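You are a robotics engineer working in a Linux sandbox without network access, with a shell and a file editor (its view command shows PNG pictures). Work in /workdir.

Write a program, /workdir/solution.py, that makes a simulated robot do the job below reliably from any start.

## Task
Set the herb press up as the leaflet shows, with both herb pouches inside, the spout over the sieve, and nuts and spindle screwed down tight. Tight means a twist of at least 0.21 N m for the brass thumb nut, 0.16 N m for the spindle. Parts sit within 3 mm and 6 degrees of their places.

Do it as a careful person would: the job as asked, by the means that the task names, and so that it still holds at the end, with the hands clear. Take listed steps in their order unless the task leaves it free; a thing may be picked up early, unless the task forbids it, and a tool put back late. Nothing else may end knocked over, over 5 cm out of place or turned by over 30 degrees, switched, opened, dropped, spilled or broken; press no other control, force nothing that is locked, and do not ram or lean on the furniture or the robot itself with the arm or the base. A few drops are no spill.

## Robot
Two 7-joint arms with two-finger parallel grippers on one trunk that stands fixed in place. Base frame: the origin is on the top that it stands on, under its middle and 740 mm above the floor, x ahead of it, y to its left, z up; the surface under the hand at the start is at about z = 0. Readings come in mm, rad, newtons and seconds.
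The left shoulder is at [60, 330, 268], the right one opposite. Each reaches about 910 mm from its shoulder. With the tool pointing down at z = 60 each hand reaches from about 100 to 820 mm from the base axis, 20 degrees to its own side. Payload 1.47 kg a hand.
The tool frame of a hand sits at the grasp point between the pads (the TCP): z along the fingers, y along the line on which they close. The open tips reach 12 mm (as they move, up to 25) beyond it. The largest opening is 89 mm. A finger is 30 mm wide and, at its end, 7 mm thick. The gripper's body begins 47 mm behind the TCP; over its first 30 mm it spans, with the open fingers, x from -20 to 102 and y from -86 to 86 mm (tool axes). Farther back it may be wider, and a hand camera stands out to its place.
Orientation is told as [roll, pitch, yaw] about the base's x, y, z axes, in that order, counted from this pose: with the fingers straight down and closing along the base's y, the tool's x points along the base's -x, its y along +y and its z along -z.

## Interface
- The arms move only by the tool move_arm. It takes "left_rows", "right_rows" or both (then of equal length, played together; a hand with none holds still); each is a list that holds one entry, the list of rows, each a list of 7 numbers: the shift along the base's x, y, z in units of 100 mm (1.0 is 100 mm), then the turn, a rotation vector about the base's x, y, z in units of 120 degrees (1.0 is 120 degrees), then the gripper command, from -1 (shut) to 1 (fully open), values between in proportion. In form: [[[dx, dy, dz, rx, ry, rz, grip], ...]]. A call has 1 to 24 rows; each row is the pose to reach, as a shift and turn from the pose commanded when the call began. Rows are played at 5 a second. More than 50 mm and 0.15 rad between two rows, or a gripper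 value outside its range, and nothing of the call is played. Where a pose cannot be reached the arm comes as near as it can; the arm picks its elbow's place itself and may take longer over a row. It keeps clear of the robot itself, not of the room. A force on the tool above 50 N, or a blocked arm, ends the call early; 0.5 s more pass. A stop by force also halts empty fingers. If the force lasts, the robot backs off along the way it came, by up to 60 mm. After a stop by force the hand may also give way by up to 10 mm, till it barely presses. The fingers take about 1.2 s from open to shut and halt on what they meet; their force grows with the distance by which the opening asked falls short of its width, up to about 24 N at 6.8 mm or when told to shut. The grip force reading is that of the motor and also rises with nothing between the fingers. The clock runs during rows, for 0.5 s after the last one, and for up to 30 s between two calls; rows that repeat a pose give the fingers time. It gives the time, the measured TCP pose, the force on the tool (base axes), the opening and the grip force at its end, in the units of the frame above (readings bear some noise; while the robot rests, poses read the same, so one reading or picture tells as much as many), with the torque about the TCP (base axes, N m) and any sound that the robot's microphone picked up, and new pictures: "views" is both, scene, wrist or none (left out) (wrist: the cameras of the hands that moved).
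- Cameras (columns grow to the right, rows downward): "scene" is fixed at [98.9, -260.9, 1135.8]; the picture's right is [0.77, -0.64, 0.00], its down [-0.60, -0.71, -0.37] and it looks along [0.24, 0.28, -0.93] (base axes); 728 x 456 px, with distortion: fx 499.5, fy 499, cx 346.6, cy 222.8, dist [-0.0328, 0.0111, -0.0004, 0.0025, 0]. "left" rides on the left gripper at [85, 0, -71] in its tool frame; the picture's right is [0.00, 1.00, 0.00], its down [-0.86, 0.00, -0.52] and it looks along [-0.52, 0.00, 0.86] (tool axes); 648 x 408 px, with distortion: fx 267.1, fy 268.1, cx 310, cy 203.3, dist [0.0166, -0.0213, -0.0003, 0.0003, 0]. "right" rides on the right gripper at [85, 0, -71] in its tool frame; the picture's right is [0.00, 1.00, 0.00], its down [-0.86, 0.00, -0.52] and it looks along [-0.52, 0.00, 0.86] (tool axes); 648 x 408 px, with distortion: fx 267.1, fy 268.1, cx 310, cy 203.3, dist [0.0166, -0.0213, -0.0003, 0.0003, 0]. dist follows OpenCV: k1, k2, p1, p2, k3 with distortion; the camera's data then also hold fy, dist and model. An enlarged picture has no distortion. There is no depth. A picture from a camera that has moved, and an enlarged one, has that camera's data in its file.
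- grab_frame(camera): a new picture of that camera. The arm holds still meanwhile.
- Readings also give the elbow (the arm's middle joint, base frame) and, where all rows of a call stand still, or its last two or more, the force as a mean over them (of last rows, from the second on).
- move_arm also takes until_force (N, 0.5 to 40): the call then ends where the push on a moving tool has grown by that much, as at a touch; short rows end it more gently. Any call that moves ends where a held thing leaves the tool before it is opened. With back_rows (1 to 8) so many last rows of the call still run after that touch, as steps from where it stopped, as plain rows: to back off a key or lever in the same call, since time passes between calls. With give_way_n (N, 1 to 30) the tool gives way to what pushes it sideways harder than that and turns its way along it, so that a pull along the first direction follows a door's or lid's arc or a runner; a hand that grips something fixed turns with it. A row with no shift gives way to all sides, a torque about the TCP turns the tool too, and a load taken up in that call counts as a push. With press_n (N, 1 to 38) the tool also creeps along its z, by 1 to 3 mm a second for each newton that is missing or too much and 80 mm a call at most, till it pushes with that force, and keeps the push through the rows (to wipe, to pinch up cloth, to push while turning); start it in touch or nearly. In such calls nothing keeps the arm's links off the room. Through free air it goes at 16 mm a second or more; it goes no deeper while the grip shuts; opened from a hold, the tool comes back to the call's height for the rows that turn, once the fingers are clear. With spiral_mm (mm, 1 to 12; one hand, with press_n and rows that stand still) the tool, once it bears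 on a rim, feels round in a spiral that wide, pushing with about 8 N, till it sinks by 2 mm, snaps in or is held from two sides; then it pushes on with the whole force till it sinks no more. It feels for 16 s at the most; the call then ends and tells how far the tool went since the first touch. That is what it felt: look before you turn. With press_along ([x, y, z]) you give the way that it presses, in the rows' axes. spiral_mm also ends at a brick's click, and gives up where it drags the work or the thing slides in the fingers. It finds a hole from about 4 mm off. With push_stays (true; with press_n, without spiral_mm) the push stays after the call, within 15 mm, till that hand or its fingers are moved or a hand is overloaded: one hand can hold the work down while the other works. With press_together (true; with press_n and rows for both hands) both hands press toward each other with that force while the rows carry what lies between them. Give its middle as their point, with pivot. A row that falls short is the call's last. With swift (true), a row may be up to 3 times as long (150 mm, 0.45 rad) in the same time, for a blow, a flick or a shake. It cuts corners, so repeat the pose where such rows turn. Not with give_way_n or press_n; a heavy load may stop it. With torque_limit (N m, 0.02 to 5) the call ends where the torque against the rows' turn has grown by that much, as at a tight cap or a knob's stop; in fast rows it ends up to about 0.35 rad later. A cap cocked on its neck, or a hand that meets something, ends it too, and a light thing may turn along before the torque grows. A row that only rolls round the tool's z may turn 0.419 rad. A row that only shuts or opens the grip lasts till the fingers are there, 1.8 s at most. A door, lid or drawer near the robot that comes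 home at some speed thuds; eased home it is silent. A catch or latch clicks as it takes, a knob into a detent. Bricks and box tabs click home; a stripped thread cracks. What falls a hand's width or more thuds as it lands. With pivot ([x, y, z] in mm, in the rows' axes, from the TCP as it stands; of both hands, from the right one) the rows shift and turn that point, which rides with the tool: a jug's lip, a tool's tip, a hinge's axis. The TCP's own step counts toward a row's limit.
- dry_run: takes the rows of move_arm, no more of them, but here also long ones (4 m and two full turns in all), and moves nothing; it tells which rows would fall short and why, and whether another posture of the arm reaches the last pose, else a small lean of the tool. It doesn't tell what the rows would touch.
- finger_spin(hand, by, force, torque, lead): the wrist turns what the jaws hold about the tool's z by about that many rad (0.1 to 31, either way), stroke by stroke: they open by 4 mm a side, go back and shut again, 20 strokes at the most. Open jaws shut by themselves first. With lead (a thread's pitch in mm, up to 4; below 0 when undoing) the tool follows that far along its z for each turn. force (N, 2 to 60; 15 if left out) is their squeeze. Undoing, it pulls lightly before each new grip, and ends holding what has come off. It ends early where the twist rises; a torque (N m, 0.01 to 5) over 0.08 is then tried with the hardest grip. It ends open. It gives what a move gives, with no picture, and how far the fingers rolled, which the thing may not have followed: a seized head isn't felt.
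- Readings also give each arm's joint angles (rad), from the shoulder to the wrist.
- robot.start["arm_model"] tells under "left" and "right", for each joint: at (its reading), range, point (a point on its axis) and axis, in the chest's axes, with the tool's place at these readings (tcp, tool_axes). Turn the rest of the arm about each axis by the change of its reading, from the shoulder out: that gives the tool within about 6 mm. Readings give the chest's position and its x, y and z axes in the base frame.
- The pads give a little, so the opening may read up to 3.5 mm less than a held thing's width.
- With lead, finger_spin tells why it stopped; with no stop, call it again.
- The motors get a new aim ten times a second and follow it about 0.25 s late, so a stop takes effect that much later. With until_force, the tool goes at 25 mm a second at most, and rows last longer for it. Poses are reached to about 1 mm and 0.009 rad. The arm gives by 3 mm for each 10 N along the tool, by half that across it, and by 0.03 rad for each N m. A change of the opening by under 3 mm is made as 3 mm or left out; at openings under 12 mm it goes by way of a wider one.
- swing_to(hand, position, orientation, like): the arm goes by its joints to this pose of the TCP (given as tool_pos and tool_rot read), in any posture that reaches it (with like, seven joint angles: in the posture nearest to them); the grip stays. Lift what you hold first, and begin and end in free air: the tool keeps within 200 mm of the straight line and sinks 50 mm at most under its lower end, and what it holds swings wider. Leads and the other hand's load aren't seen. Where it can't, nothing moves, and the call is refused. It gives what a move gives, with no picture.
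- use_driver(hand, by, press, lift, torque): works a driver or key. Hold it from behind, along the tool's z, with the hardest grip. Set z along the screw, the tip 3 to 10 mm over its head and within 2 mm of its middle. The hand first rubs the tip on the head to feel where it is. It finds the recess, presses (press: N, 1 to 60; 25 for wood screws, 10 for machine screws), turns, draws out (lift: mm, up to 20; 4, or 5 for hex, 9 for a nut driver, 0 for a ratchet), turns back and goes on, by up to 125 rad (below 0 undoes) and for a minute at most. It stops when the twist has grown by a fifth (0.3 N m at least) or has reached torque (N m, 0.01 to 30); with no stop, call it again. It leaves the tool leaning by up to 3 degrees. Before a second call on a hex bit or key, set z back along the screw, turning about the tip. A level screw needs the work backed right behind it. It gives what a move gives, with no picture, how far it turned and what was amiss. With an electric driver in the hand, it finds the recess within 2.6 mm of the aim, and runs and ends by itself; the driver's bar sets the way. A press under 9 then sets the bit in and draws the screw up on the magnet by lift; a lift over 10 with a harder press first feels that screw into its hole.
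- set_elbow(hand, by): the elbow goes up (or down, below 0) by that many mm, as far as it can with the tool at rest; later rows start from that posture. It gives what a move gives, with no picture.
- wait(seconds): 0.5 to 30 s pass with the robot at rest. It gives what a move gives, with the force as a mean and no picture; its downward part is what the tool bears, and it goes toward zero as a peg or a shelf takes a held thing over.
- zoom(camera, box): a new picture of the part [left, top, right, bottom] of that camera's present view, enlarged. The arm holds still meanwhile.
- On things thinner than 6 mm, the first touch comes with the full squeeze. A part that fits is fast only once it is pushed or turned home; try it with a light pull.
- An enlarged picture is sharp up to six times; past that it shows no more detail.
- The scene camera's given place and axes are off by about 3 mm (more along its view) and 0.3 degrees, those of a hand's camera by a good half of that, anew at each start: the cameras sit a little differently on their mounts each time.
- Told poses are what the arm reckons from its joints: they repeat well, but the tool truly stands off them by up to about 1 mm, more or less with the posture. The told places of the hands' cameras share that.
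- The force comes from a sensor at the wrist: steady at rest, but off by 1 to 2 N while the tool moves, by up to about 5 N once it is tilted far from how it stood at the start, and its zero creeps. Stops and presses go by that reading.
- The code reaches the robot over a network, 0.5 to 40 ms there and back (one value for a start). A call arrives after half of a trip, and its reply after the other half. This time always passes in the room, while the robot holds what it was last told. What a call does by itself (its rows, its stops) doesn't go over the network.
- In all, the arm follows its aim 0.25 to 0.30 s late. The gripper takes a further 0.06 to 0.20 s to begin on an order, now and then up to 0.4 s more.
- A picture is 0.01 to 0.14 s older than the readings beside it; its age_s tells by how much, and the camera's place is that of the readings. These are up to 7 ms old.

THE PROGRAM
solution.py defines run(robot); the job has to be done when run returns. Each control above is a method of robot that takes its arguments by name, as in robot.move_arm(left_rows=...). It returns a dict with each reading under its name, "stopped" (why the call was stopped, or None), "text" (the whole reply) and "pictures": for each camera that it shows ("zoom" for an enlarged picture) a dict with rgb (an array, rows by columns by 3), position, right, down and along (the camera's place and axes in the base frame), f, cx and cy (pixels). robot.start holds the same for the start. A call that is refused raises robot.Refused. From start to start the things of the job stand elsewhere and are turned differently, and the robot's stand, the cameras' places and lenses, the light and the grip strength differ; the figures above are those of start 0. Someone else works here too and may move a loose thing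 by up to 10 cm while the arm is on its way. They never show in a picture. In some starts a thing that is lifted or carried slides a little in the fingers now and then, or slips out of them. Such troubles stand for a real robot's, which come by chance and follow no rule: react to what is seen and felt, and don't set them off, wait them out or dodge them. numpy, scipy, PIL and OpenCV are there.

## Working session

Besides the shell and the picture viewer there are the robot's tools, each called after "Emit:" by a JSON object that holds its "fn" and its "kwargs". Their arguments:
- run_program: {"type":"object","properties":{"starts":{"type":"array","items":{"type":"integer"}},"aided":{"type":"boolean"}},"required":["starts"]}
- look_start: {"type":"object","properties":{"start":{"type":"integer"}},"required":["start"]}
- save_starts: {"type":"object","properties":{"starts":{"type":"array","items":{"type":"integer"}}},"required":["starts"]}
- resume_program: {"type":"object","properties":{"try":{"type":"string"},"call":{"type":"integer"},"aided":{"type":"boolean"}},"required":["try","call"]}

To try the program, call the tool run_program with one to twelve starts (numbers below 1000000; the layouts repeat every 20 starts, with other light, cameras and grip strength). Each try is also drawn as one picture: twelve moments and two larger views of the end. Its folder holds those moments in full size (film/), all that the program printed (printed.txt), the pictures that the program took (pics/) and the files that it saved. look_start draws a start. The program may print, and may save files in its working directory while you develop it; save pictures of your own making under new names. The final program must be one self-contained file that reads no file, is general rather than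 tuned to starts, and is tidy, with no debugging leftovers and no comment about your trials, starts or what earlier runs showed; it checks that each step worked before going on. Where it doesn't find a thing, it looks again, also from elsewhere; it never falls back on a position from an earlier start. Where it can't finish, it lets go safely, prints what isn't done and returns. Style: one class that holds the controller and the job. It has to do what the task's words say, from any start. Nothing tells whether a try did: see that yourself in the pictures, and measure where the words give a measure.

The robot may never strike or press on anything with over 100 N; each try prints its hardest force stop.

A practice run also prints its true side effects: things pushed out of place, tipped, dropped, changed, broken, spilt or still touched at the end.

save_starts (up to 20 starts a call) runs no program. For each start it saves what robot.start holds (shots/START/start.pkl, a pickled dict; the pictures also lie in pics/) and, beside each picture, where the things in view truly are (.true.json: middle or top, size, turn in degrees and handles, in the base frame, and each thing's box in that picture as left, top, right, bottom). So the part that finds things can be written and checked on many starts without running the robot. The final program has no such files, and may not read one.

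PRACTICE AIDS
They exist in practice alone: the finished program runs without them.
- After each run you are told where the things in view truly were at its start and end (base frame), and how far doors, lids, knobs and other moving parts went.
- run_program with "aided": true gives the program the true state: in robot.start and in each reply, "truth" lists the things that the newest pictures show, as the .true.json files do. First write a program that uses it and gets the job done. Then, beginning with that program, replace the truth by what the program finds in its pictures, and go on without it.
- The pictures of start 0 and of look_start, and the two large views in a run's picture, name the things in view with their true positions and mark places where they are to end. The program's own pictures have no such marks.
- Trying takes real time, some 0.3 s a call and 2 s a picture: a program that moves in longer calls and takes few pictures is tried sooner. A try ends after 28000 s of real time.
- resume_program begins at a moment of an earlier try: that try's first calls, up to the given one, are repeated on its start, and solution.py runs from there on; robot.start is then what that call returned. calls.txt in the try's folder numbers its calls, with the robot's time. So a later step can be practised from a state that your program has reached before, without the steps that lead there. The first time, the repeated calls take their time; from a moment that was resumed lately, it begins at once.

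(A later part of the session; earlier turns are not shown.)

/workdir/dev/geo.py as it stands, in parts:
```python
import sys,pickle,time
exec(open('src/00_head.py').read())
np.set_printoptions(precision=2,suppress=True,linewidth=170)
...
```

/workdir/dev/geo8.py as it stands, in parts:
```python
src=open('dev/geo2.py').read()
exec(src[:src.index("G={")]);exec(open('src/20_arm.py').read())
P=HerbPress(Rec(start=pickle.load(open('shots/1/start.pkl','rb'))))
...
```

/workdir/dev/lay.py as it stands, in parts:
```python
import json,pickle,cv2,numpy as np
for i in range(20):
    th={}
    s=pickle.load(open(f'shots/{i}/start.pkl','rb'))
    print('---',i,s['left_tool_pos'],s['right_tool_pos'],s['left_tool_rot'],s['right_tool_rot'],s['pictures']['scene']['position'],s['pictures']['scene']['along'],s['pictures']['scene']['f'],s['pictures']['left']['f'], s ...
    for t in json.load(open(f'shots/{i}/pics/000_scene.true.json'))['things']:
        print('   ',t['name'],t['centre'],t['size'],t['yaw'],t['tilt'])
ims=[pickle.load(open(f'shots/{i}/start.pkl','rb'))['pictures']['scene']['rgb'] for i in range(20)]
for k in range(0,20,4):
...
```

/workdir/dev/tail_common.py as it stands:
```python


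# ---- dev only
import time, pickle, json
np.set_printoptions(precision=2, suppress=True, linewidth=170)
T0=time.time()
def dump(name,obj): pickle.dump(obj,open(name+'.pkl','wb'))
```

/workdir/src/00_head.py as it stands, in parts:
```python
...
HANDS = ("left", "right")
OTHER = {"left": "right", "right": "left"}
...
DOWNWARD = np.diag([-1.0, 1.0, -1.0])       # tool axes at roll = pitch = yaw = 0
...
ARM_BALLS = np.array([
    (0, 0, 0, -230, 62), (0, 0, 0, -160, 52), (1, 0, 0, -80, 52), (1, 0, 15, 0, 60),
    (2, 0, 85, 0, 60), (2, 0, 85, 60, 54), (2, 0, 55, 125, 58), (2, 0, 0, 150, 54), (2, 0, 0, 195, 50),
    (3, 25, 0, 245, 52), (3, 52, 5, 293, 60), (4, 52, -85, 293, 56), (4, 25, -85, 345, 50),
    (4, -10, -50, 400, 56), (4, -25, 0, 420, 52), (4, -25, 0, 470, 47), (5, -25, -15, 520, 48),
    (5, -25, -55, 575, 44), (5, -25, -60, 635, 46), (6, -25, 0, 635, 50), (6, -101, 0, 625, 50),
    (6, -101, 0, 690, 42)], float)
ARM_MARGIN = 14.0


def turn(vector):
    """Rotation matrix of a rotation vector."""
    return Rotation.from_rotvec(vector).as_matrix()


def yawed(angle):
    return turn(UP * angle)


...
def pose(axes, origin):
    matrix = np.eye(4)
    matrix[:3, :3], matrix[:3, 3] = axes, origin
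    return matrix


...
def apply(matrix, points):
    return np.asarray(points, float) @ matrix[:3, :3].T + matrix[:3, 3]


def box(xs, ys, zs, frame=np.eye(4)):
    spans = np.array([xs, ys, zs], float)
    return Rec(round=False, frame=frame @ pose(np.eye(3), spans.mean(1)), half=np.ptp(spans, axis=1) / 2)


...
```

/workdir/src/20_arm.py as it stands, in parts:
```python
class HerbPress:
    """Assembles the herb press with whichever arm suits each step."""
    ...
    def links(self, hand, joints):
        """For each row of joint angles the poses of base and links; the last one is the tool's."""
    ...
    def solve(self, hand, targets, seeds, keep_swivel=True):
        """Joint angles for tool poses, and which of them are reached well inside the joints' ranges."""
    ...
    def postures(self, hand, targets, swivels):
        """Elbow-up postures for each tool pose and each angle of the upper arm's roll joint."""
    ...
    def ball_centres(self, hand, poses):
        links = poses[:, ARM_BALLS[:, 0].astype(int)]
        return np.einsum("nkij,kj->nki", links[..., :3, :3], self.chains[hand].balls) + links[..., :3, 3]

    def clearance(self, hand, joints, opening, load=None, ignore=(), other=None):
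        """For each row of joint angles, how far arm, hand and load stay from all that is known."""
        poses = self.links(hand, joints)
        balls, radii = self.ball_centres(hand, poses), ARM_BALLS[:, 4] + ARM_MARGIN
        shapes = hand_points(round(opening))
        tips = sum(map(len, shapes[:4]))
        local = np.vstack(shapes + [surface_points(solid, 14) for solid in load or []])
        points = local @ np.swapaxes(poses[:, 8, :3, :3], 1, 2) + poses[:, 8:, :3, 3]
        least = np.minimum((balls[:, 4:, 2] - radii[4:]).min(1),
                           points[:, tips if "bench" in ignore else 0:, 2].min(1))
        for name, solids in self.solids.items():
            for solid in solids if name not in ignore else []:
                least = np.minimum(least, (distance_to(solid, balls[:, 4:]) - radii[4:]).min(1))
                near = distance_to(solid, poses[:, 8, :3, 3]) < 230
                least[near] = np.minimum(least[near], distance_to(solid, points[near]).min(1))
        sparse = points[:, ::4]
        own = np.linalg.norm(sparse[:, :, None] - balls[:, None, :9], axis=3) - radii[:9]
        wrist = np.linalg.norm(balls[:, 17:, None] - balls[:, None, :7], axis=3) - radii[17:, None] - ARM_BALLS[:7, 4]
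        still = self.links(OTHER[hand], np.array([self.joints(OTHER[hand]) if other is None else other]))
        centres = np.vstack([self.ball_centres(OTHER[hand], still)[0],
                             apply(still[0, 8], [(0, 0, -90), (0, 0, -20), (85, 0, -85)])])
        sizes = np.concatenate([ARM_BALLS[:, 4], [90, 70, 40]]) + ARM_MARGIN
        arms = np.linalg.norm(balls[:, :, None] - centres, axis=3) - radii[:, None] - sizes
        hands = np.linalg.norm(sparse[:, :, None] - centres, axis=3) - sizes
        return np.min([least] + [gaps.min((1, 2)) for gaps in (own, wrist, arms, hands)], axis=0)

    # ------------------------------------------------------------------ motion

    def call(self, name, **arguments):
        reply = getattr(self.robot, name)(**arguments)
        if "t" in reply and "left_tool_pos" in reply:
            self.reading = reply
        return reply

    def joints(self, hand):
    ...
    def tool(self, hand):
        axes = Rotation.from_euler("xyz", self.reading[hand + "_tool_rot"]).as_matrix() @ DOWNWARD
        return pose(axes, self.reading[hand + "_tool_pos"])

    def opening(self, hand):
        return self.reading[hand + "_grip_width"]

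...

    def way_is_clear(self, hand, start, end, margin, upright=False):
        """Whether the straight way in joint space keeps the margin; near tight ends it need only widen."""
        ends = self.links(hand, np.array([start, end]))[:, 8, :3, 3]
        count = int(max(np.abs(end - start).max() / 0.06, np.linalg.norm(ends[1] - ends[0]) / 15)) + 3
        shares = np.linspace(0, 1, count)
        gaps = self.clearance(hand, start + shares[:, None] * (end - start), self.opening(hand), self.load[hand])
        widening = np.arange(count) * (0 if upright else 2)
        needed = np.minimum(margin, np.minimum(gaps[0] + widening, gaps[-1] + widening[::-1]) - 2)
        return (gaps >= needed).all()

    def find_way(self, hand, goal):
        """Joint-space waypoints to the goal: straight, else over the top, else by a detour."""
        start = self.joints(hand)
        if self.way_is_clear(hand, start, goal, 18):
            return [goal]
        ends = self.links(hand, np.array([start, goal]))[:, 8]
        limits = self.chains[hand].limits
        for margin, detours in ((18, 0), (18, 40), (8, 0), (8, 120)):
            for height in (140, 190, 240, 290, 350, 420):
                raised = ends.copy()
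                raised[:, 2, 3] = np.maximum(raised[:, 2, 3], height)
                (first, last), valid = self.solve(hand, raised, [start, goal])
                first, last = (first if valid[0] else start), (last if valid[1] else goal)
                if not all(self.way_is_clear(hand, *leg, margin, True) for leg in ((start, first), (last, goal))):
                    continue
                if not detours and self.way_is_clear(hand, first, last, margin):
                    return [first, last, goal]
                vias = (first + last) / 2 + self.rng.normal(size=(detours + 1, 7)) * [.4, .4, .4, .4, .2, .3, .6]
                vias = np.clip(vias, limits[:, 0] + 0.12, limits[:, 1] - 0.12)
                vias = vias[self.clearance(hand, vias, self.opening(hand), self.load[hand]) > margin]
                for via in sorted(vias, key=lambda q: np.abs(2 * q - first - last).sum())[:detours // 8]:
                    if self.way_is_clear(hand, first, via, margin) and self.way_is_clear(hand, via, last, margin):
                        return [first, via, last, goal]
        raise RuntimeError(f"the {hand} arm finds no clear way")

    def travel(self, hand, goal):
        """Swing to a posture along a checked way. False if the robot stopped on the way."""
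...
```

Emit:
{"fn": "run_program", "kwargs": {"starts": [0,3,8,11,12,16], "aided": true}}

```text
start 0: the program ran to its end; ended at 6 s after 12 calls; force stops 0; side effects: none; picture: runs/006_start0/film.png
truly, at the start (base frame, mm): white beaker middle [112.0, 159.0, 18.0], turned -20.0 degrees; red sieve middle [225.0, 249.0, 11.0], turned 23.0 degrees; drip pan middle [423.0, 173.0, 12.0], turned 94.0 degrees; drain disc middle [538.0, 318.0, 5.0], turned 109.0 degrees; perforated sleeve middle [607.0, 117.0, 31.0], turned -89.0 degrees; herb pouch middle [401.0, 357.0, 10.0], turned 32.0 degrees; herb pouch middle [533.0, 46.0, 10.0], turned -164.0 degrees; white plunger middle [89.0, -164.0, 18.0], turned 125.0 degrees; green crossbar middle [363.0, -290.0, 8.0], turned 53.0 degrees; brass thumb nut middle [486.0, -245.0, 38.0], turned 90.0 degrees; brass thumb nut middle [486.0, -295.0, 38.0], turned 90.0 degrees; spindle middle [500.0, -27.0, 23.0], turned -57.0 degrees; press frame middle [369.0, -60.0, 95.0], turned -90.0 degrees; press leaflet middle [637.0, -318.0, 133.0], turned -92.0 degrees
truly, at the end (base frame, mm): white beaker middle [112.0, 159.0, 18.0], turned -20.0 degrees; red sieve middle [225.0, 249.0, 11.0], turned 23.0 degrees; drip pan middle [423.0, 173.0, 12.0], turned 94.0 degrees; drain disc middle [538.0, 318.0, 5.0], turned 109.0 degrees; perforated sleeve middle [607.0, 117.0, 31.0], turned -89.0 degrees; herb pouch middle [401.0, 357.0, 10.0], turned 32.0 degrees; herb pouch middle [533.0, 46.0, 10.0], turned -164.0 degrees; white plunger middle [89.0, -164.0, 18.0], turned 125.0 degrees; green crossbar middle [363.0, -290.0, 8.0], turned 53.0 degrees; brass thumb nut middle [486.0, -245.0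, 38.0], turned 90.0 degrees; brass thumb nut middle [486.0, -295.0, 38.0], turned 90.0 degrees; spindle middle [500.0, -27.0, 23.0], turned -57.0 degrees; press frame middle [369.0, -60.0, 95.0], turned -90.0 degrees; press leaflet middle [637.0, -318.0, 133.0], turned -92.0 degrees
left [ True False  True False False] [ -24.88   -4.53  -99.3    -5.9  -119.37]
no posture left [350. 240. 380.]
right [ True False  True False False] [20.33 -4.54 53.33 -5.91 68.13]
go right 2.1 6 [0.6 0.7 0.3] [ 0.03  0.   -0.02 -0.   -0.01 -0.    0.02]
left [ True  True  True False  True] [  7.36  -0.41 -14.28  -5.9  -45.54]
no posture left [320. 200. 350.]
right [ True  True  True False  True] [20.86 -0.42 46.12 -5.9  64.69]
go right 5.3 22 [-0.2 -0.5  0.1] [ 0.06 -0.   -0.05  0.   -0.01 -0.    0.01]
time 30.930416584014893 1798417019.902958

start 3: the program ran to its end; ended at 8 s after 13 calls; force stops 0; side effects: none; picture: runs/006_start3/film.png
truly, at the start (base frame, mm): white beaker middle [192.0, 52.0, 18.0], turned 31.0 degrees; red sieve middle [595.0, 523.0, 11.0], turned -76.0 degrees; drip pan middle [121.0, 536.0, 12.0], turned 141.0 degrees; drain disc middle [351.0, 618.0, 5.0], turned 140.0 degrees; perforated sleeve middle [441.0, 404.0, 31.0], turned 117.0 degrees; herb pouch middle [628.0, 343.0, 10.0], turned -124.0 degrees; herb pouch middle [548.0, 276.0, 10.0], turned 128.0 degrees; white plunger middle [206.0, 373.0, 18.0], turned -174.0 degrees; green crossbar middle [317.0, 6.0, 8.0], turned 67.0 degrees; brass thumb nut middle [486.0, 55.0, 38.0], turned 90.0 degrees; brass thumb nut middle [485.0, -42.0, 38.0], turned 95.0 degrees; spindle middle [473.0, -126.0, 23.0], turned -39.0 degrees; press leaflet middle [637.0, -30.0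, 133.0], turned -90.0 degrees; press frame middle [369.0, 240.0, 95.0], turned -90.0 degrees
truly, at the end (base frame, mm): white beaker middle [192.0, 52.0, 18.0], turned 31.0 degrees; red sieve middle [595.0, 523.0, 11.0], turned -76.0 degrees; drip pan middle [121.0, 536.0, 12.0], turned 141.0 degrees; drain disc middle [351.0, 618.0, 5.0], turned 140.0 degrees; perforated sleeve middle [441.0, 404.0, 31.0], turned 117.0 degrees; herb pouch middle [628.0, 343.0, 10.0], turned -124.0 degrees; herb pouch middle [548.0, 276.0, 10.0], turned 128.0 degrees; white plunger middle [206.0, 373.0, 18.0], turned -174.0 degrees; green crossbar middle [317.0, 6.0, 8.0], turned 67.0 degrees; brass thumb nut middle [486.0, 55.0, 38.0], turned 90.0 degrees; brass thumb nut middle [485.0, -42.0, 38.0], turned 95.0 degrees; spindle middle [473.0, -126.0, 23.0], turned -39.0 degrees; stepped side middle [351.0, -389.0, 76.0], turned 0.0 degrees; stepped side middle [421.0, -389.0, 76.0], turned 0.0 degrees; yellow price strip middle [291.0, -385.0, 22.0], turned -90.0 degrees; blue header sign middle [491.0, -385.0, 47.0], turned -90.0 degrees
left [ True False  True False False] [ -24.65   -4.53  -99.15   -5.9  -113.56]
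no posture left [350. 240. 380.]
right [ True False  True False False] [20.35 -4.54 53.35 -5.9  55.97]
go right 3.2 9 [0.4 0.6 0.2] [ 0.03 -0.   -0.02 -0.   -0.01 -0.    0.01]
left [ True  True  True False  True] [  7.54  -0.43 -14.14  -5.9  -45.46]
no posture left [320. 200. 350.]
right [ True  True  True False  True] [20.88 -0.41 46.13 -5.9  64.69]
go right 6.5 22 [-0.1 -0.9  0.7] [ 0.06 -0.   -0.05  0.   -0.01 -0.    0.01]
time 29.69010329246521 1798417055.8232477

start 8: the program ran to its end; ended at 5 s after 12 calls; force stops 0; side effects: none; picture: runs/006_start8/film.png
truly, at the start (base frame, mm): white beaker middle [342.0, 345.0, 18.0], turned 179.0 degrees; drip pan middle [323.0, 146.0, 12.0], turned -11.0 degrees; drain disc middle [268.0, 304.0, 5.0], turned 101.0 degrees; perforated sleeve middle [437.0, 159.0, 31.0], turned 156.0 degrees; herb pouch middle [597.0, 79.0, 10.0], turned -118.0 degrees; herb pouch middle [161.0, 82.0, 10.0], turned 5.0 degrees; white plunger middle [86.0, -100.0, 18.0], turned -143.0 degrees; green crossbar middle [326.0, -458.0, 8.0], turned 67.0 degrees; brass thumb nut middle [436.0, -295.0, 38.0], turned 90.0 degrees; brass thumb nut middle [436.0, -345.0, 38.0], turned 90.0 degrees; spindle middle [448.0, -38.0, 23.0], turned 172.0 degrees; press frame middle [319.0, -110.0, 95.0], turned -90.0 degrees; press leaflet middle [585.0, -383.0, 133.0], turned -89.0 degrees
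truly, at the end (base frame, mm): white beaker middle [342.0, 345.0, 18.0], turned 179.0 degrees; red sieve middle [125.0, 175.0, 11.0], turned 34.0 degrees; drip pan middle [323.0, 146.0, 12.0], turned -11.0 degrees; drain disc middle [268.0, 304.0, 5.0], turned 101.0 degrees; perforated sleeve middle [437.0, 159.0, 31.0], turned 156.0 degrees; herb pouch middle [597.0, 79.0, 10.0], turned -118.0 degrees; herb pouch middle [161.0, 82.0, 10.0], turned 5.0 degrees; white plunger middle [86.0, -100.0, 18.0], turned -143.0 degrees; green crossbar middle [326.0, -458.0, 8.0], turned 67.0 degrees; brass thumb nut middle [436.0, -295.0, 38.0], turned 90.0 degrees; brass thumb nut middle [436.0, -345.0, 38.0], turned 90.0 degrees; spindle middle [448.0, -38.0, 23.0], turned 172.0 degrees; press frame middle [319.0, -110.0, 95.0], turned -90.0 degrees; press leaflet middle [585.0, -383.0, 133.0], turned -89.0 degrees
left [ True False  True False False] [ -24.96   -4.64  -99.42   -5.99 -131.17]
no posture left [350. 240. 380.]
right [ True False  True False False] [20.18 -4.66 53.19 -6.   67.24]
go right 1.3 4 [ 0.1 -0.1  0. ] [ 0.03 -0.   -0.02  0.   -0.01 -0.    0.01]
left [ True  True  True False  True] [  7.31  -0.54 -14.36  -6.   -45.68]
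no posture left [320. 200. 350.]
right [ True  True  True False  True] [20.71 -0.56 45.97 -6.   64.55]
go right 3.6 17 [ 0.3 -0.3  0.1] [ 0.06 -0.   -0.05  0.   -0.   -0.    0.01]
time 25.60448718070984 1798417014.6140823

start 11: the program ran to its end; ended at 5 s after 12 calls; force stops 0; side effects: none; picture: runs/006_start11/film.png
truly, at the start (base frame, mm): white beaker middle [444.0, 113.0, 18.0], turned -135.0 degrees; red sieve middle [115.0, -1.0, 11.0], turned -53.0 degrees; drip pan middle [277.0, 84.0, 12.0], turned -62.0 degrees; drain disc middle [234.0, 235.0, 5.0], turned 12.0 degrees; perforated sleeve middle [570.0, 8.0, 31.0], turned -116.0 degrees; herb pouch middle [469.0, -124.0, 10.0], turned -103.0 degrees; herb pouch middle [334.0, 331.0, 10.0], turned 117.0 degrees; green crossbar middle [232.0, -315.0, 8.0], turned -72.0 degrees; brass thumb nut middle [386.0, -295.0, 38.0], turned 90.0 degrees; brass thumb nut middle [386.0, -345.0, 38.0], turned 90.0 degrees; spindle middle [356.0, -431.0, 23.0], turned 13.0 degrees; press frame middle [269.0, -110.0, 95.0], turned -90.0 degrees; press leaflet middle [525.0, -400.0, 133.0], turned -89.0 degrees
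truly, at the end (base frame, mm): white beaker middle [444.0, 113.0, 18.0], turned -135.0 degrees; red sieve middle [115.0, -1.0, 11.0], turned -53.0 degrees; drip pan middle [277.0, 84.0, 12.0], turned -62.0 degrees; drain disc middle [234.0, 235.0, 5.0], turned 12.0 degrees; perforated sleeve middle [570.0, 8.0, 31.0], turned -116.0 degrees; herb pouch middle [469.0, -124.0, 10.0], turned -103.0 degrees; herb pouch middle [334.0, 331.0, 10.0], turned 117.0 degrees; white plunger middle [129.0, -216.0, 18.0], turned -116.0 degrees; green crossbar middle [232.0, -315.0, 8.0], turned -72.0 degrees; brass thumb nut middle [386.0, -295.0, 38.0], turned 90.0 degrees; brass thumb nut middle [386.0, -345.0, 38.0], turned 90.0 degrees; spindle middle [356.0, -431.0, 23.0], turned 13.0 degrees; press frame middle [269.0, -110.0, 95.0], turned -90.0 degrees; press leaflet middle [525.0, -400.0, 133.0], turned -89.0 degrees
left [ True False  True False False] [ -24.87   -4.53  -99.31   -5.9  -126.63]
no posture left [350. 240. 380.]
right [ True False  True False False] [20.31 -4.55 53.31 -5.9  66.9 ]
go right 1.4 4 [-0.1  0.   0.2] [ 0.03 -0.01 -0.02  0.   -0.01 -0.01  0.01]
left [ True  True  True False  True] [  7.36  -0.41 -14.27  -5.9  -45.52]
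no posture left [320. 200. 350.]
right [ True  True  True False  True] [20.85 -0.43 46.11 -5.9  64.68]
go right 4.0 16 [ 0.3  0.1 -0.1] [ 0.06  0.   -0.05 -0.   -0.01  0.    0.01]
time 24.379640579223633 1798417051.7152112

start 12: the program ran to its end; ended at 6 s after 13 calls; force stops 0; side effects: none; picture: runs/006_start12/film.png
truly, at the start (base frame, mm): white beaker middle [674.0, 48.0, 18.0], turned 86.0 degrees; red sieve middle [272.0, 204.0, 11.0], turned -32.0 degrees; drip pan middle [395.0, 99.0, 12.0], turned -83.0 degrees; drain disc middle [123.0, 148.0, 5.0], turned 127.0 degrees; perforated sleeve middle [524.0, 27.0, 31.0], turned 142.0 degrees; herb pouch middle [353.0, 275.0, 10.0], turned -149.0 degrees; herb pouch middle [612.0, 245.0, 10.0], turned 29.0 degrees; white plunger middle [284.0, -223.0, 18.0], turned -113.0 degrees; green crossbar middle [350.0, -317.0, 8.0], turned 17.0 degrees; brass thumb nut middle [486.0, -245.0, 38.0], turned 90.0 degrees; brass thumb nut middle [486.0, -295.0, 38.0], turned 90.0 degrees; spindle middle [486.0, -350.0, 48.0], turned 90.0 degrees; press frame middle [369.0, -60.0, 95.0], turned -90.0 degrees; press leaflet middle [648.0, -320.0, 133.0], turned -91.0 degrees
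truly, at the end (base frame, mm): white beaker middle [674.0, 48.0, 18.0], turned 86.0 degrees; red sieve middle [272.0, 204.0, 11.0], turned -32.0 degrees; drip pan middle [395.0, 99.0, 12.0], turned -83.0 degrees; drain disc middle [123.0, 148.0, 5.0], turned 127.0 degrees; perforated sleeve middle [524.0, 27.0, 31.0], turned 142.0 degrees; herb pouch middle [353.0, 275.0, 10.0], turned -149.0 degrees; herb pouch middle [612.0, 245.0, 10.0], turned 29.0 degrees; white plunger middle [284.0, -223.0, 18.0], turned -113.0 degrees; green crossbar middle [350.0, -317.0, 8.0], turned 17.0 degrees; brass thumb nut middle [486.0, -245.0, 38.0], turned 90.0 degrees; brass thumb nut middle [486.0, -295.0, 38.0], turned 90.0 degrees; spindle middle [486.0, -350.0, 48.0], turned 90.0 degrees; press frame middle [369.0, -60.0, 95.0], turned -90.0 degrees; press leaflet middle [648.0, -320.0, 133.0], turned -91.0 degrees
left [ True False  True False False] [ -24.91   -4.73  -99.37   -6.1  -161.69]
no posture left [350. 240. 380.]
right [ True False  True False False] [20.19 -4.74 53.24 -6.1  65.35]
go right 2.8 8 [-0.2 -0.2 -0.2] [ 0.03 -0.   -0.02  0.   -0.01 -0.    0.01]
left [ True  True  True False  True] [  7.33  -0.6  -14.33  -6.1  -45.63]
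no posture left [320. 200. 350.]
right [ True  True  True False  True] [20.72 -0.61 46.01 -6.1  64.6 ]
go right 5.1 22 [-0.7 -0.1 -0.4] [ 0.06 -0.   -0.05  0.   -0.01 -0.    0.01]
time 30.935874223709106 1798417020.0389097

start 16: the program ran to its end; ended at 6 s after 13 calls; force stops 0; side effects: none; picture: runs/006_start16/film.png
truly, at the start (base frame, mm): white beaker middle [196.0, 42.0, 18.0], turned -81.0 degrees; red sieve middle [201.0, 214.0, 11.0], turned 144.0 degrees; drip pan middle [359.0, 393.0, 12.0], turned -173.0 degrees; drain disc middle [231.0, -113.0, 5.0], turned 179.0 degrees; perforated sleeve middle [558.0, 257.0, 31.0], turned -90.0 degrees; herb pouch middle [545.0, 33.0, 10.0], turned 38.0 degrees; herb pouch middle [466.0, 116.0, 10.0], turned -18.0 degrees; white plunger middle [263.0, -232.0, 18.0], turned 176.0 degrees; green crossbar middle [401.0, -361.0, 8.0], turned 80.0 degrees; brass thumb nut middle [486.0, -245.0, 38.0], turned 90.0 degrees; brass thumb nut middle [486.0, -295.0, 38.0], turned 90.0 degrees; spindle middle [505.0, -389.0, 19.0], turned -58.0 degrees; press frame middle [369.0, -60.0, 95.0], turned -90.0 degrees; press leaflet middle [637.0, -330.0, 133.0], turned -90.0 degrees
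truly, at the end (base frame, mm): white beaker middle [196.0, 42.0, 18.0], turned -81.0 degrees; red sieve middle [201.0, 214.0, 11.0], turned 144.0 degrees; drip pan middle [359.0, 393.0, 12.0], turned -173.0 degrees; drain disc middle [231.0, -113.0, 5.0], turned 179.0 degrees; perforated sleeve middle [558.0, 257.0, 31.0], turned -90.0 degrees; herb pouch middle [545.0, 33.0, 10.0], turned 38.0 degrees; herb pouch middle [466.0, 116.0, 10.0], turned -18.0 degrees; white plunger middle [263.0, -232.0, 18.0], turned 176.0 degrees; green crossbar middle [401.0, -361.0, 8.0], turned 80.0 degrees; brass thumb nut middle [486.0, -245.0, 38.0], turned 90.0 degrees; brass thumb nut middle [486.0, -295.0, 38.0], turned 90.0 degrees; spindle middle [505.0, -389.0, 19.0], turned -58.0 degrees; press frame middle [369.0, -60.0, 95.0], turned -90.0 degrees; press leaflet middle [637.0, -330.0, 133.0], turned -90.0 degrees
left [ True False  True False False] [ -24.74   -4.69  -99.37   -6.   -109.3 ]
no posture left [350. 240. 380.]
right [ True False  True False False] [20.16 -4.67 53.15 -6.   67.34]
go right 2.6 8 [ 0.6  0.  -0.2] [ 0.03  0.   -0.02 -0.   -0.01 -0.    0.02]
left [ True  True  True False  True] [  7.44  -0.6  -14.33  -6.   -45.78]
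no posture left [320. 200. 350.]
right [ True  True  True False  True] [20.68 -0.58 45.93 -6.   64.48]
go right 4.9 20 [ 0.3  0.  -0.6] [ 0.06 -0.   -0.05  0.   -0.01 -0.01  0.01]
time 27.523716926574707 1798417016.2271945
```

```bash
cd /workdir; ls runs; tail -n 3 runs/0*/printed.txt | tail -40
```

```text
002_start5
003_start5
004_start19
005_start1
006_start0
006_start11
006_start12
006_start16
006_start3
006_start8

==> runs/004_start19/printed.txt <==
    [316.7, -485.3, 133.0]
-1 44.7 stopped in row 8 (right hand): the arm was blocked (forearm on something outside); the commanded pose is now the measured one 0.0 22.8 [317.2, -484.2, 125.3] [0.2, -0.1, 0.4] [-2.206, -1.998, 1.093, 2.723, 1.499, 2.22, 3.067]
    [318.2, -483.7, 135.1]

==> runs/005_start1/printed.txt <==
go left 216.6 682 [-0.34  0.46 -0.14] [ 0.01 -0.   -0.01  0.   -0.   -0.   -0.  ]
go left 220.0 693 [ 0.08  0.22 -0.04] [-0.08  0.    0.08 -0.    0.01  0.   -0.01]
go left 223.5 702 [-0.14  0.46  0.56] [-0.02 -0.    0.02  0.    0.01  0.   -0.01]

==> runs/006_start0/printed.txt <==
right [ True  True  True False  True] [20.86 -0.42 46.12 -5.9  64.69]
go right 5.3 22 [-0.2 -0.5  0.1] [ 0.06 -0.   -0.05  0.   -0.01 -0.    0.01]
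time 30.930416584014893 1798417019.902958

==> runs/006_start11/printed.txt <==
right [ True  True  True False  True] [20.85 -0.43 46.11 -5.9  64.68]
go right 4.0 16 [ 0.3  0.1 -0.1] [ 0.06  0.   -0.05 -0.   -0.01  0.    0.01]
time 24.379640579223633 1798417051.7152112

==> runs/006_start12/printed.txt <==
right [ True  True  True False  True] [20.72 -0.61 46.01 -6.1  64.6 ]
go right 5.1 22 [-0.7 -0.1 -0.4] [ 0.06 -0.   -0.05  0.   -0.01 -0.    0.01]
time 30.935874223709106 1798417020.0389097

==> runs/006_start16/printed.txt <==
right [ True  True  True False  True] [20.68 -0.58 45.93 -6.   64.48]
go right 4.9 20 [ 0.3  0.  -0.6] [ 0.06 -0.   -0.05  0.   -0.01 -0.01  0.01]
time 27.523716926574707 1798417016.2271945

==> runs/006_start3/printed.txt <==
right [ True  True  True False  True] [20.88 -0.41 46.13 -5.9  64.69]
go right 6.5 22 [-0.1 -0.9  0.7] [ 0.06 -0.   -0.05  0.   -0.01 -0.    0.01]
time 29.69010329246521 1798417055.8232477

==> runs/006_start8/printed.txt <==
right [ True  True  True False  True] [20.71 -0.56 45.97 -6.   64.55]
go right 3.6 17 [ 0.3 -0.3  0.1] [ 0.06 -0.   -0.05  0.   -0.   -0.    0.01]
time 25.60448718070984 1798417014.6140823
```

```bash
cd /workdir; python3 - <<'E'
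import pickle
s=pickle.load(open('runs/006_start0/start.pkl','rb'))
print(s.keys())
for h in ('left','right'): print(s['arm_model'][h]['range'])
print(s['text'][:1500])
print(s['truth'][0])
E
grep -h "joints allow" -r runs/*/printed.txt | head
```

```text
dict_keys(['stopped', 'text', 't', 'left_tool_pos', 'left_tool_rot', 'left_ft_force', 'left_moment', 'left_grip_width', 'left_finger_force', 'left_joint angles', 'left_elbow', 'right_tool_pos', 'right_tool_rot', 'right_ft_force', 'right_moment', 'right_grip_width', 'right_finger_force', 'right_joint angles', 'right_elbow', 'chest position', 'chest axes', 'truth', 'pictures', 'arm_model'])
[[-3.05433, 3.05433], [-2.02458, 2.05949], [-3.05433, 3.05433], [-0.05236, 3.15905], [-3.05433, 3.05433], [-1.65806, 3.10669], [-3.05433, 3.05433]]
[[-3.05433, 3.05433], [-2.02458, 2.05949], [-3.05433, 3.05433], [-0.05236, 3.15905], [-3.05433, 3.05433], [-1.65806, 3.10669], [-3.05433, 3.05433]]
t: 0.0
left_tool_pos: [333.3, 206.3, 367.7]
left_tool_rot: [0.0, 0.0, 0.0]
left_ft_force: [0.0, 0.0, 0.0]
left_moment: [0.0, 0.0, 0.0]
left_grip_width: 88.9
left_finger_force: 0.1
left_joint angles: [0.77, -0.613, -0.23, 2.169, -0.133, 1.571, -2.562]
left_elbow: [-23.2, 427.2, 536.9]
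right_tool_pos: [447.2, -118.8, 277.3]
right_tool_rot: [0.0, 0.0, 0.0]
right_ft_force: [0.0, 0.0, 0.0]
right_moment: [0.0, 0.0, 0.0]
right_grip_width: 88.9
right_finger_force: 0.1
right_joint angles: [0.646, -0.124, -0.138, 2.033, -0.019, 1.23, -2.628]
right_elbow: [76.1, -327.0, 564.9]
chest position: [-0.1, 0.1, 268.1]
chest axes: [[1.0, 0.0, 0.0], [0.0, 1.0, 0.0], [0.0, 0.0, 1.0]]
{'name': 'white beaker', 'centre': [112.0, 159.0, 18.0], 'size': [44.0, 44.0, 36.0], 'yaw': -20.0, 'tilt': 0, 'foot_top_z': [0.0, 36.0]}
right joints allow a turn about the tool's z of: [0.0, -6.283]
right joints allow a turn about the tool's z of: [0.0, -6.283]
right joints allow a turn about the tool's z of: [6.283, -0.349]
```

```bash
cd /workdir; python3 - <<'E'
s=open('src/20_arm.py').read()
a=s.index("    # ------------------------------------------------------------------ motion")
s=s[:a]+'''    def rate(self, hand, routes, opening, load=None, ignore=(), alone=False):
        """The best posture for each route (a row of tool poses): its joints all along, its clearance and its cost."""
        routes, count = np.array(routes), len(SWIVELS)
        joints, valid = self.postures(hand, routes[:, 0], SWIVELS)
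        index, track = np.nonzero(valid)[0] // count, joints[valid][:, None]
        for step in range(1, routes.shape[1]):
            if len(index):
                joints, valid = self.solve(hand, routes[index, step], track[:, -1], keep_swivel=False)
                index, track = index[valid], np.concatenate([track, joints[:, None]], 1)[valid]
        if not len(index):
            return []
        gaps = self.clearance(hand, track.reshape(-1, 7), opening, load, ignore, alone).reshape(len(index), -1)
        costs = (np.maximum(0, 1 - gaps / 22) ** 2).max(1) * 12 + (np.maximum(0, 1 - gaps / 45) ** 2).mean(1) * 2
        costs += 0.3 * np.abs(track[:, 0, 2]) + 0.12 * np.abs(track[:, 0] - self.joints(hand)).sum(1)
        costs += self.rng.uniform(0, 0.3, len(costs))
        best = [min(np.nonzero(index == i)[0], key=costs.__getitem__) for i in np.unique(index)]
        options = [Rec(hand=hand, index=index[i], route=routes[index[i]], joints=track[i], gap=gaps[i].min(),
                       cost=costs[i]) for i in best]
        return sorted((option for option in options if option.gap > 2), key=lambda option: option.cost)

'''+s[a:]
s=s.replace('''    def clearance(self, hand, joints, opening, load=None, ignore=(), other=None):
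        """For each row of joint angles, how far arm, hand and load stay from all that is known."""
''','''    def clearance(self, hand, joints, opening, load=None, ignore=(), alone=False):
        """For each row of joint angles, how far arm, hand and load stay from all that is known.

        With alone, only the column of the other arm counts, for the rest of it can make way.
        """
''')
s=s.replace('''        still = self.links(OTHER[hand], np.array([self.joints(OTHER[hand]) if other is None else other]))
        centres = np.vstack([self.ball_centres(OTHER[hand], still)[0],
                             apply(still[0, 8], [(0, 0, -90), (0, 0, -20), (85, 0, -85)])])
        sizes = np.concatenate([ARM_BALLS[:, 4], [90, 70, 40]]) + ARM_MARGIN
        arms = np.linalg.norm(balls[:, :, None] - centres, axis=3) - radii[:, None] - sizes
        hands = np.linalg.norm(sparse[:, :, None] - centres, axis=3) - sizes
''','''        centres, sizes = self.outline(OTHER[hand], self.joints(OTHER[hand])[None])
        centres, sizes = (centres[0, :4], sizes[:4]) if alone else (centres[0], sizes)
        arms = np.linalg.norm(balls[:, :, None] - centres, axis=3) - radii[:, None] - sizes - ARM_MARGIN
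        hands = np.linalg.norm(sparse[:, :, None] - centres, axis=3) - sizes - ARM_MARGIN
''')
s=s.replace('''    def clearance(self''','''    def outline(self, hand, joints):
        """Centres and radii of balls that cover arm and hand, for each row of joint angles."""
        poses = self.links(hand, joints)
        centres = HAND_BALLS[:, :3] @ np.swapaxes(poses[:, 8, :3, :3], 1, 2) + poses[:, 8:, :3, 3]
        return (np.concatenate([self.ball_centres(hand, poses), centres], 1),
                np.concatenate([ARM_BALLS[:, 4], HAND_BALLS[:, 3]]))

    def clearance(self''')
open('src/20_arm.py','w').write(s)
s=open('src/00_head.py').read()
s=s.replace("ARM_MARGIN = 14.0\n","HAND_BALLS = np.array([(0, 0, -90, 90), (0, 0, -20, 70), (85, 0, -85, 40)], float)\nARM_MARGIN = 14.0\nSWIVELS = (0.0, 0.45, -0.45, 0.9, -0.9)\n")
open('src/00_head.py','w').write(s)
E
cat > dev/t_survey.py <<'E'
def run(robot):
    self=HerbPress(robot)
    self.solids['room']=[box((640,900),(-2000,2000),(0,2000)),box((-2000,2000),(490,1200),(0,2000)),box((100,700),(-700,700),(0,200))]
    def go(h,Ts):
        o=self.rate(h,[[T] for T in Ts],self.opening(h))
        if not o: print('no posture',h); return False
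        o=o[0]
        r=self.travel(h,o.joints[0])
        if not r: print(self.reading['text'])
        print('go',h,self.reading['t'],round(time.time()-T0),o.index,o.gap,o.joints[0])
        return True
    data=[]
    def snap(h,name,b):
        p=self.call('zoom',camera=h,box=b)['pictures']['zoom']
        data.append(dict(name=name,hand=h,pic=p,tool=self.tool(h),q={k:self.joints(k) for k in HANDS},w=self.opening(h)))
    for name,x,y,z,pitch in (('A',380,230,380,0),('B',320,200,350,0.55)):
        for h,s in (('right',-1),('left',1)):
            go(h,[pose(yawed(a*s)@turn([0,pitch,0])@DOWNWARD,[x,s*y,z]) for a in (0,.15,-.15,.3,-.3)])
        self.call('wait',seconds=0.5)
        for h in HANDS:
            for b in ([0,0,370,260],[278,0,648,260]): snap(h,name,b)
    dump('data',data); dump('start',robot.start)
    print('time',time.time()-T0,time.time())
E
cat src/00_head.py src/20_arm.py dev/tail_common.py dev/t_survey.py > solution.py
cat > dev/fake.py <<'E'
import pickle,sys,numpy as np
sys.path.insert(0,'/workdir')
import solution as S
from scipy.spatial.transform import Rotation
class Fake:
    class Refused(Exception): pass
    def __init__(s,n):
        s.start=pickle.load(open(f'/workdir/shots/{n}/start.pkl','rb')); s.r=dict(s.start)
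    def swing_to(s,hand,position,orientation,like):
        s.r=dict(s.r); s.r[hand+'_tool_pos']=position; s.r[hand+'_tool_rot']=orientation; s.r[hand+'_joint angles']=like; return s.r
    def wait(s,seconds): return s.r
    def zoom(s,camera,box): return dict(pictures=dict(zoom=None))
if __name__=='__main__':
    S.dump=lambda *a:None
    for n in map(int,sys.argv[1:]): S.run(Fake(n))
E
python3 dev/fake.py 0 1 16
```

```text
go right 0.0 0 0 54.446191456690656 [ 0.94 -0.54 -0.45  2.04 -0.22  1.59 -2.6 ]
no posture left
go right 0.0 0 3 45.375403314699525 [ 0.75 -0.29 -0.45  1.97  0.2   1.88 -2.48]
go left 0.0 0 2 10.55044985863168 [ 0.36 -0.18  0.    1.87  0.12  1.98 -2.92]
time 0.06165122985839844 1798417104.6579745
go right 0.0 0 0 54.43550935368077 [ 0.94 -0.54 -0.45  2.04 -0.22  1.59 -2.6 ]
no posture left
go right 0.0 0 3 45.37400236408827 [ 0.75 -0.29 -0.45  1.97  0.2   1.88 -2.48]Traceback (most recent call last):
  File "/workdir/dev/fake.py", line 15, in <module>
    for n in map(int,sys.argv[1:]): S.run(Fake(n))
                                    ~~~~~^^^^^^^^^
  File "/workdir/solution.py", line 372, in run
    go(h,[pose(yawed(a*s)@turn([0,pitch,0])@DOWNWARD,[x,s*y,z]) for a in (0,.15,-.15,.3,-.3)])
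    ~~^^^^^^^^^^^^^^^^^^^^^^^^^^^^^^^^^^^^^^^^^^^^^^^^^^^^^^^^^^^^^^^^^^^^^^^^^^^^^^^^^^^^^^^^
  File "/workdir/solution.py", line 362, in go
    r=self.travel(h,o.joints[0])
  File "/workdir/solution.py", line 334, in travel
    for waypoint in self.find_way(hand, goal):
                    ~~~~~~~~~~~~~^^^^^^^^^^^^
  File "/workdir/solution.py", line 330, in find_way
    raise RuntimeError(f"the {hand} arm finds no clear way")
RuntimeError: the left arm finds no clear way
```

```bash
cd /workdir; python3 - <<'E'
s=open('dev/t_survey.py').read()
s=s.replace("""    self.solids['room']=[box((640,900),(-2000,2000),(0,2000)),box((-2000,2000),(490,1200),(0,2000)),box((100,700),(-700,700),(0,200))]
""","""    import json
    cx,cy=FR[tuple(np.round(robot.start['left_tool_pos']).astype(int)[:2]//30)] if 0 else frame_xy(robot)
    self.solids['room']=[box((cx+380,1900),(-2000,2000),(0,2000)),box((-2000,2000),(cy+600,2200),(0,2000)),box((100,700),(-700,700),(0,200))]
""").replace("FR[tuple(np.round(robot.start['left_tool_pos']).astype(int)[:2]//30)] if 0 else ","")
s=s.replace("[x,s*y,z]) for a in (0,.15,-.15,.3,-.3)","[x,cy+s*y+40,z]) for a in (0,.15,-.15,.3,-.3,.45,-.45)")
s=s.replace("('A',380,230,380,0),('B',320,200,350,0.55)","('A',360,230,380,0),('B',320,230,350,0.55)")
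s='''def frame_xy(robot):
    return [t for t in robot.start['truth'] if t['name']=='press frame'][0]['centre'][:2]
'''+s
open('dev/t_survey.py','w').write(s)
s=open('dev/fake.py').read()
s=s.replace("s.r=dict(s.start)\n","s.start['truth']=truth(n); s.r=dict(s.start)\n",1)
s=s.replace("class Fake","""import json
def truth(n):
    T={}
    for c in ('scene','left','right'):
        for t in json.load(open(f'/workdir/shots/{n%20}/pics/000_{c}.true.json'))['things']: T[(t['name'],tuple(t['centre']))]=t
    extra={8:[('red sieve',125,175,11)],9:[],11:[('white plunger',129,-216,18)]}
    return list(T.values())+[dict(name=e[0],centre=list(e[1:]),yaw=0,tilt=0) for e in extra.get(n%20,[])]
class Fake""")
open('dev/fake.py','w').write(s)
E
cat src/00_head.py src/20_arm.py dev/tail_common.py dev/t_survey.py > solution.py;python3 dev/fake.py $(seq 0 19) 2>&1 | grep -v time | awk '{print $1,$2,$5,$6}' | paste - - - -
```

```text
go right 1 54.67498009129923	go left 3 24.86954685300492	go right 5 37.15187113036501	go left 2 35.73371569924484
go right 1 34.00293685685057	Traceback (most last): 	File "/workdir/dev/fake.py", in <module>	for n S.run(Fake(n)) 
~~~~~^^^^^^^^^   	File "/workdir/solution.py", in run	go(h,[pose(yawed(a*s)@turn([0,pitch,0])@DOWNWARD,[x,cy+s*y+40,z]) for (0,.15,-.15,.3,-.3,.45,-.45)]) 	~~^^^^^^^^^^^^^^^^^^^^^^^^^^^^^^^^^^^^^^^^^^^^^^^^^^^^^^^^^^^^^^^^^^^^^^^^^^^^^^^^^^^^^^^^^^^^^^^^^^^^^^^   
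File "/workdir/solution.py", in go	r=self.travel(h,o.joints[0])   	File "/workdir/solution.py", in travel	for waypoint goal): 
~~~~~~~~~~~~~^^^^^^^^^^^^   	File "/workdir/solution.py", in find_way		
```

```bash
cd /workdir; cat > /tmp/d.py <<'E'
import sys; sys.path.insert(0,'dev')
from fake import *
S.dump=lambda *a:None
o=S.HerbPress.find_way
def fw(self,hand,goal):
    try: return o(self,hand,goal)
    except RuntimeError:
        st=self.joints(hand); print(st,goal); print(self.clearance(hand,st+np.linspace(0,1,20)[:,None]*(goal-st),89)); print(self.clearance(hand,st+np.linspace(0,1,20)[:,None]*(goal-st),89,alone=True)); raise SystemExit
S.HerbPress.find_way=fw
S.run(Fake(1))
E
python3 /tmp/d.py
```

```text
go right 0.0 0 1 34.00293685685057 [ 0.54 -0.42  0.    2.01 -0.    1.55 -2.45]
[-0.66 -0.45  0.36  2.14  0.15  1.42  2.78] [ 0.78 -0.68 -0.45  2.12 -0.28  1.65 -2.6 ]
[-5.8  -5.8  -5.8  -5.66 -5.03 -3.87 -2.16  0.08  2.8   5.96  9.49 13.31 17.37 21.58 25.89 30.22 34.52 38.72 42.8  46.21]
[-5.8  -5.8  -5.8  -5.66 -5.03 -3.87 -2.16  0.08  2.8   5.96  9.49 13.31 17.37 21.58 25.89 30.22 34.52 38.72 42.8  46.21]
```

```bash
cd /workdir; python3 - <<'E'
s=open('src/20_arm.py').read()
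s=s.replace("def way_is_clear(self, hand, start, end, margin, upright=False):","def way_is_clear(self, hand, start, end, margin, widen=2):")
s=s.replace("np.arange(count) * (0 if upright else 2)","np.arange(count) * widen")
s=s.replace("for margin, detours in ((18, 0), (18, 40), (8, 0), (8, 120)):","for margin, widen, detours in ((18, 2, 0), (18, 2, 40), (10, 0, 0), (6, 0, 120)):")
s=s.replace("self.way_is_clear(hand, *leg, margin, True)","self.way_is_clear(hand, *leg, margin, 0)")
s=s.replace("self.way_is_clear(hand, first, last, margin):","self.way_is_clear(hand, first, last, margin, widen):")
s=s.replace("if self.way_is_clear(hand, first, via, margin) and self.way_is_clear(hand, via, last, margin):","if all(self.way_is_clear(hand, *leg, margin, widen) for leg in ((first, via), (via, last))):")
open('src/20_arm.py','w').write(s)
E
sed -i 's/(-700,700),(0,200))/(-700,700),(0,165))/' dev/t_survey.py
cat src/00_head.py src/20_arm.py dev/tail_common.py dev/t_survey.py > solution.py;python3 dev/fake.py $(seq 0 19) 2>&1 | grep -v time | awk '{printf "%s %s %s %.0f\n", $1,$2,$5,$6}' | paste - - - -
```

```text
go right 1 46	go left 3 26	go right 1 42	go left 1 45
go right 1 59	go left 4 39	go right 3 50	go left 6 44
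go right 1 76	go left 3 25	go right 5 61	go left 1 45
go right 4 74	go left 0 29	go right 2 70	go left 1 29
go right 1 46	go left 3 25	go right 1 41	go left 1 45
go right 1 46	go left 3 26	go right 1 41	go left 1 45
go right 1 76	go left 3 25	go right 5 61	go left 5 42
go right 1 76	go left 3 25	go right 5 61	go left 1 45
go right 1 40	go left 0 34	go right 5 34	go left 2 34
go right 5 53	go left 1 45	go right 5 43	go left 3 39
go right 5 53	go left 6 45	go right 5 43	go left 6 32
go right 1 40	go left 0 34	go right 5 34	go left 2 34
go right 1 76	go left 3 26	go right 5 61	go left 1 45
go right 1 59	go left 1 46	go right 3 50	go left 1 58
go right 1 46	go left 6 30	go right 1 41	go left 6 29
go right 1 70	go left 0 33	go right 5 55	go left 2 34
go right 1 76	go left 3 26	go right 1 41	go left 3 43
go right 5 71	go left 0 33	go right 5 82	go left 2 34
go right 1 76	go left 3 26	go right 1 41	go left 3 43
go right 5 71	go left 0 34	go right 5 82	go left 3 32
```

```bash
cd /workdir; sed -i "s/\[x,cy+s\*y+40,z\]/[x,cy+270 if s>0 else -y,z]/; s/        print('go',h.*//" dev/t_survey.py
cat src/00_head.py src/20_arm.py dev/tail_common.py dev/t_survey.py > solution.py;python3 dev/fake.py $(seq 0 19) 2>&1 | grep -v time
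```

```text
(no output)
```

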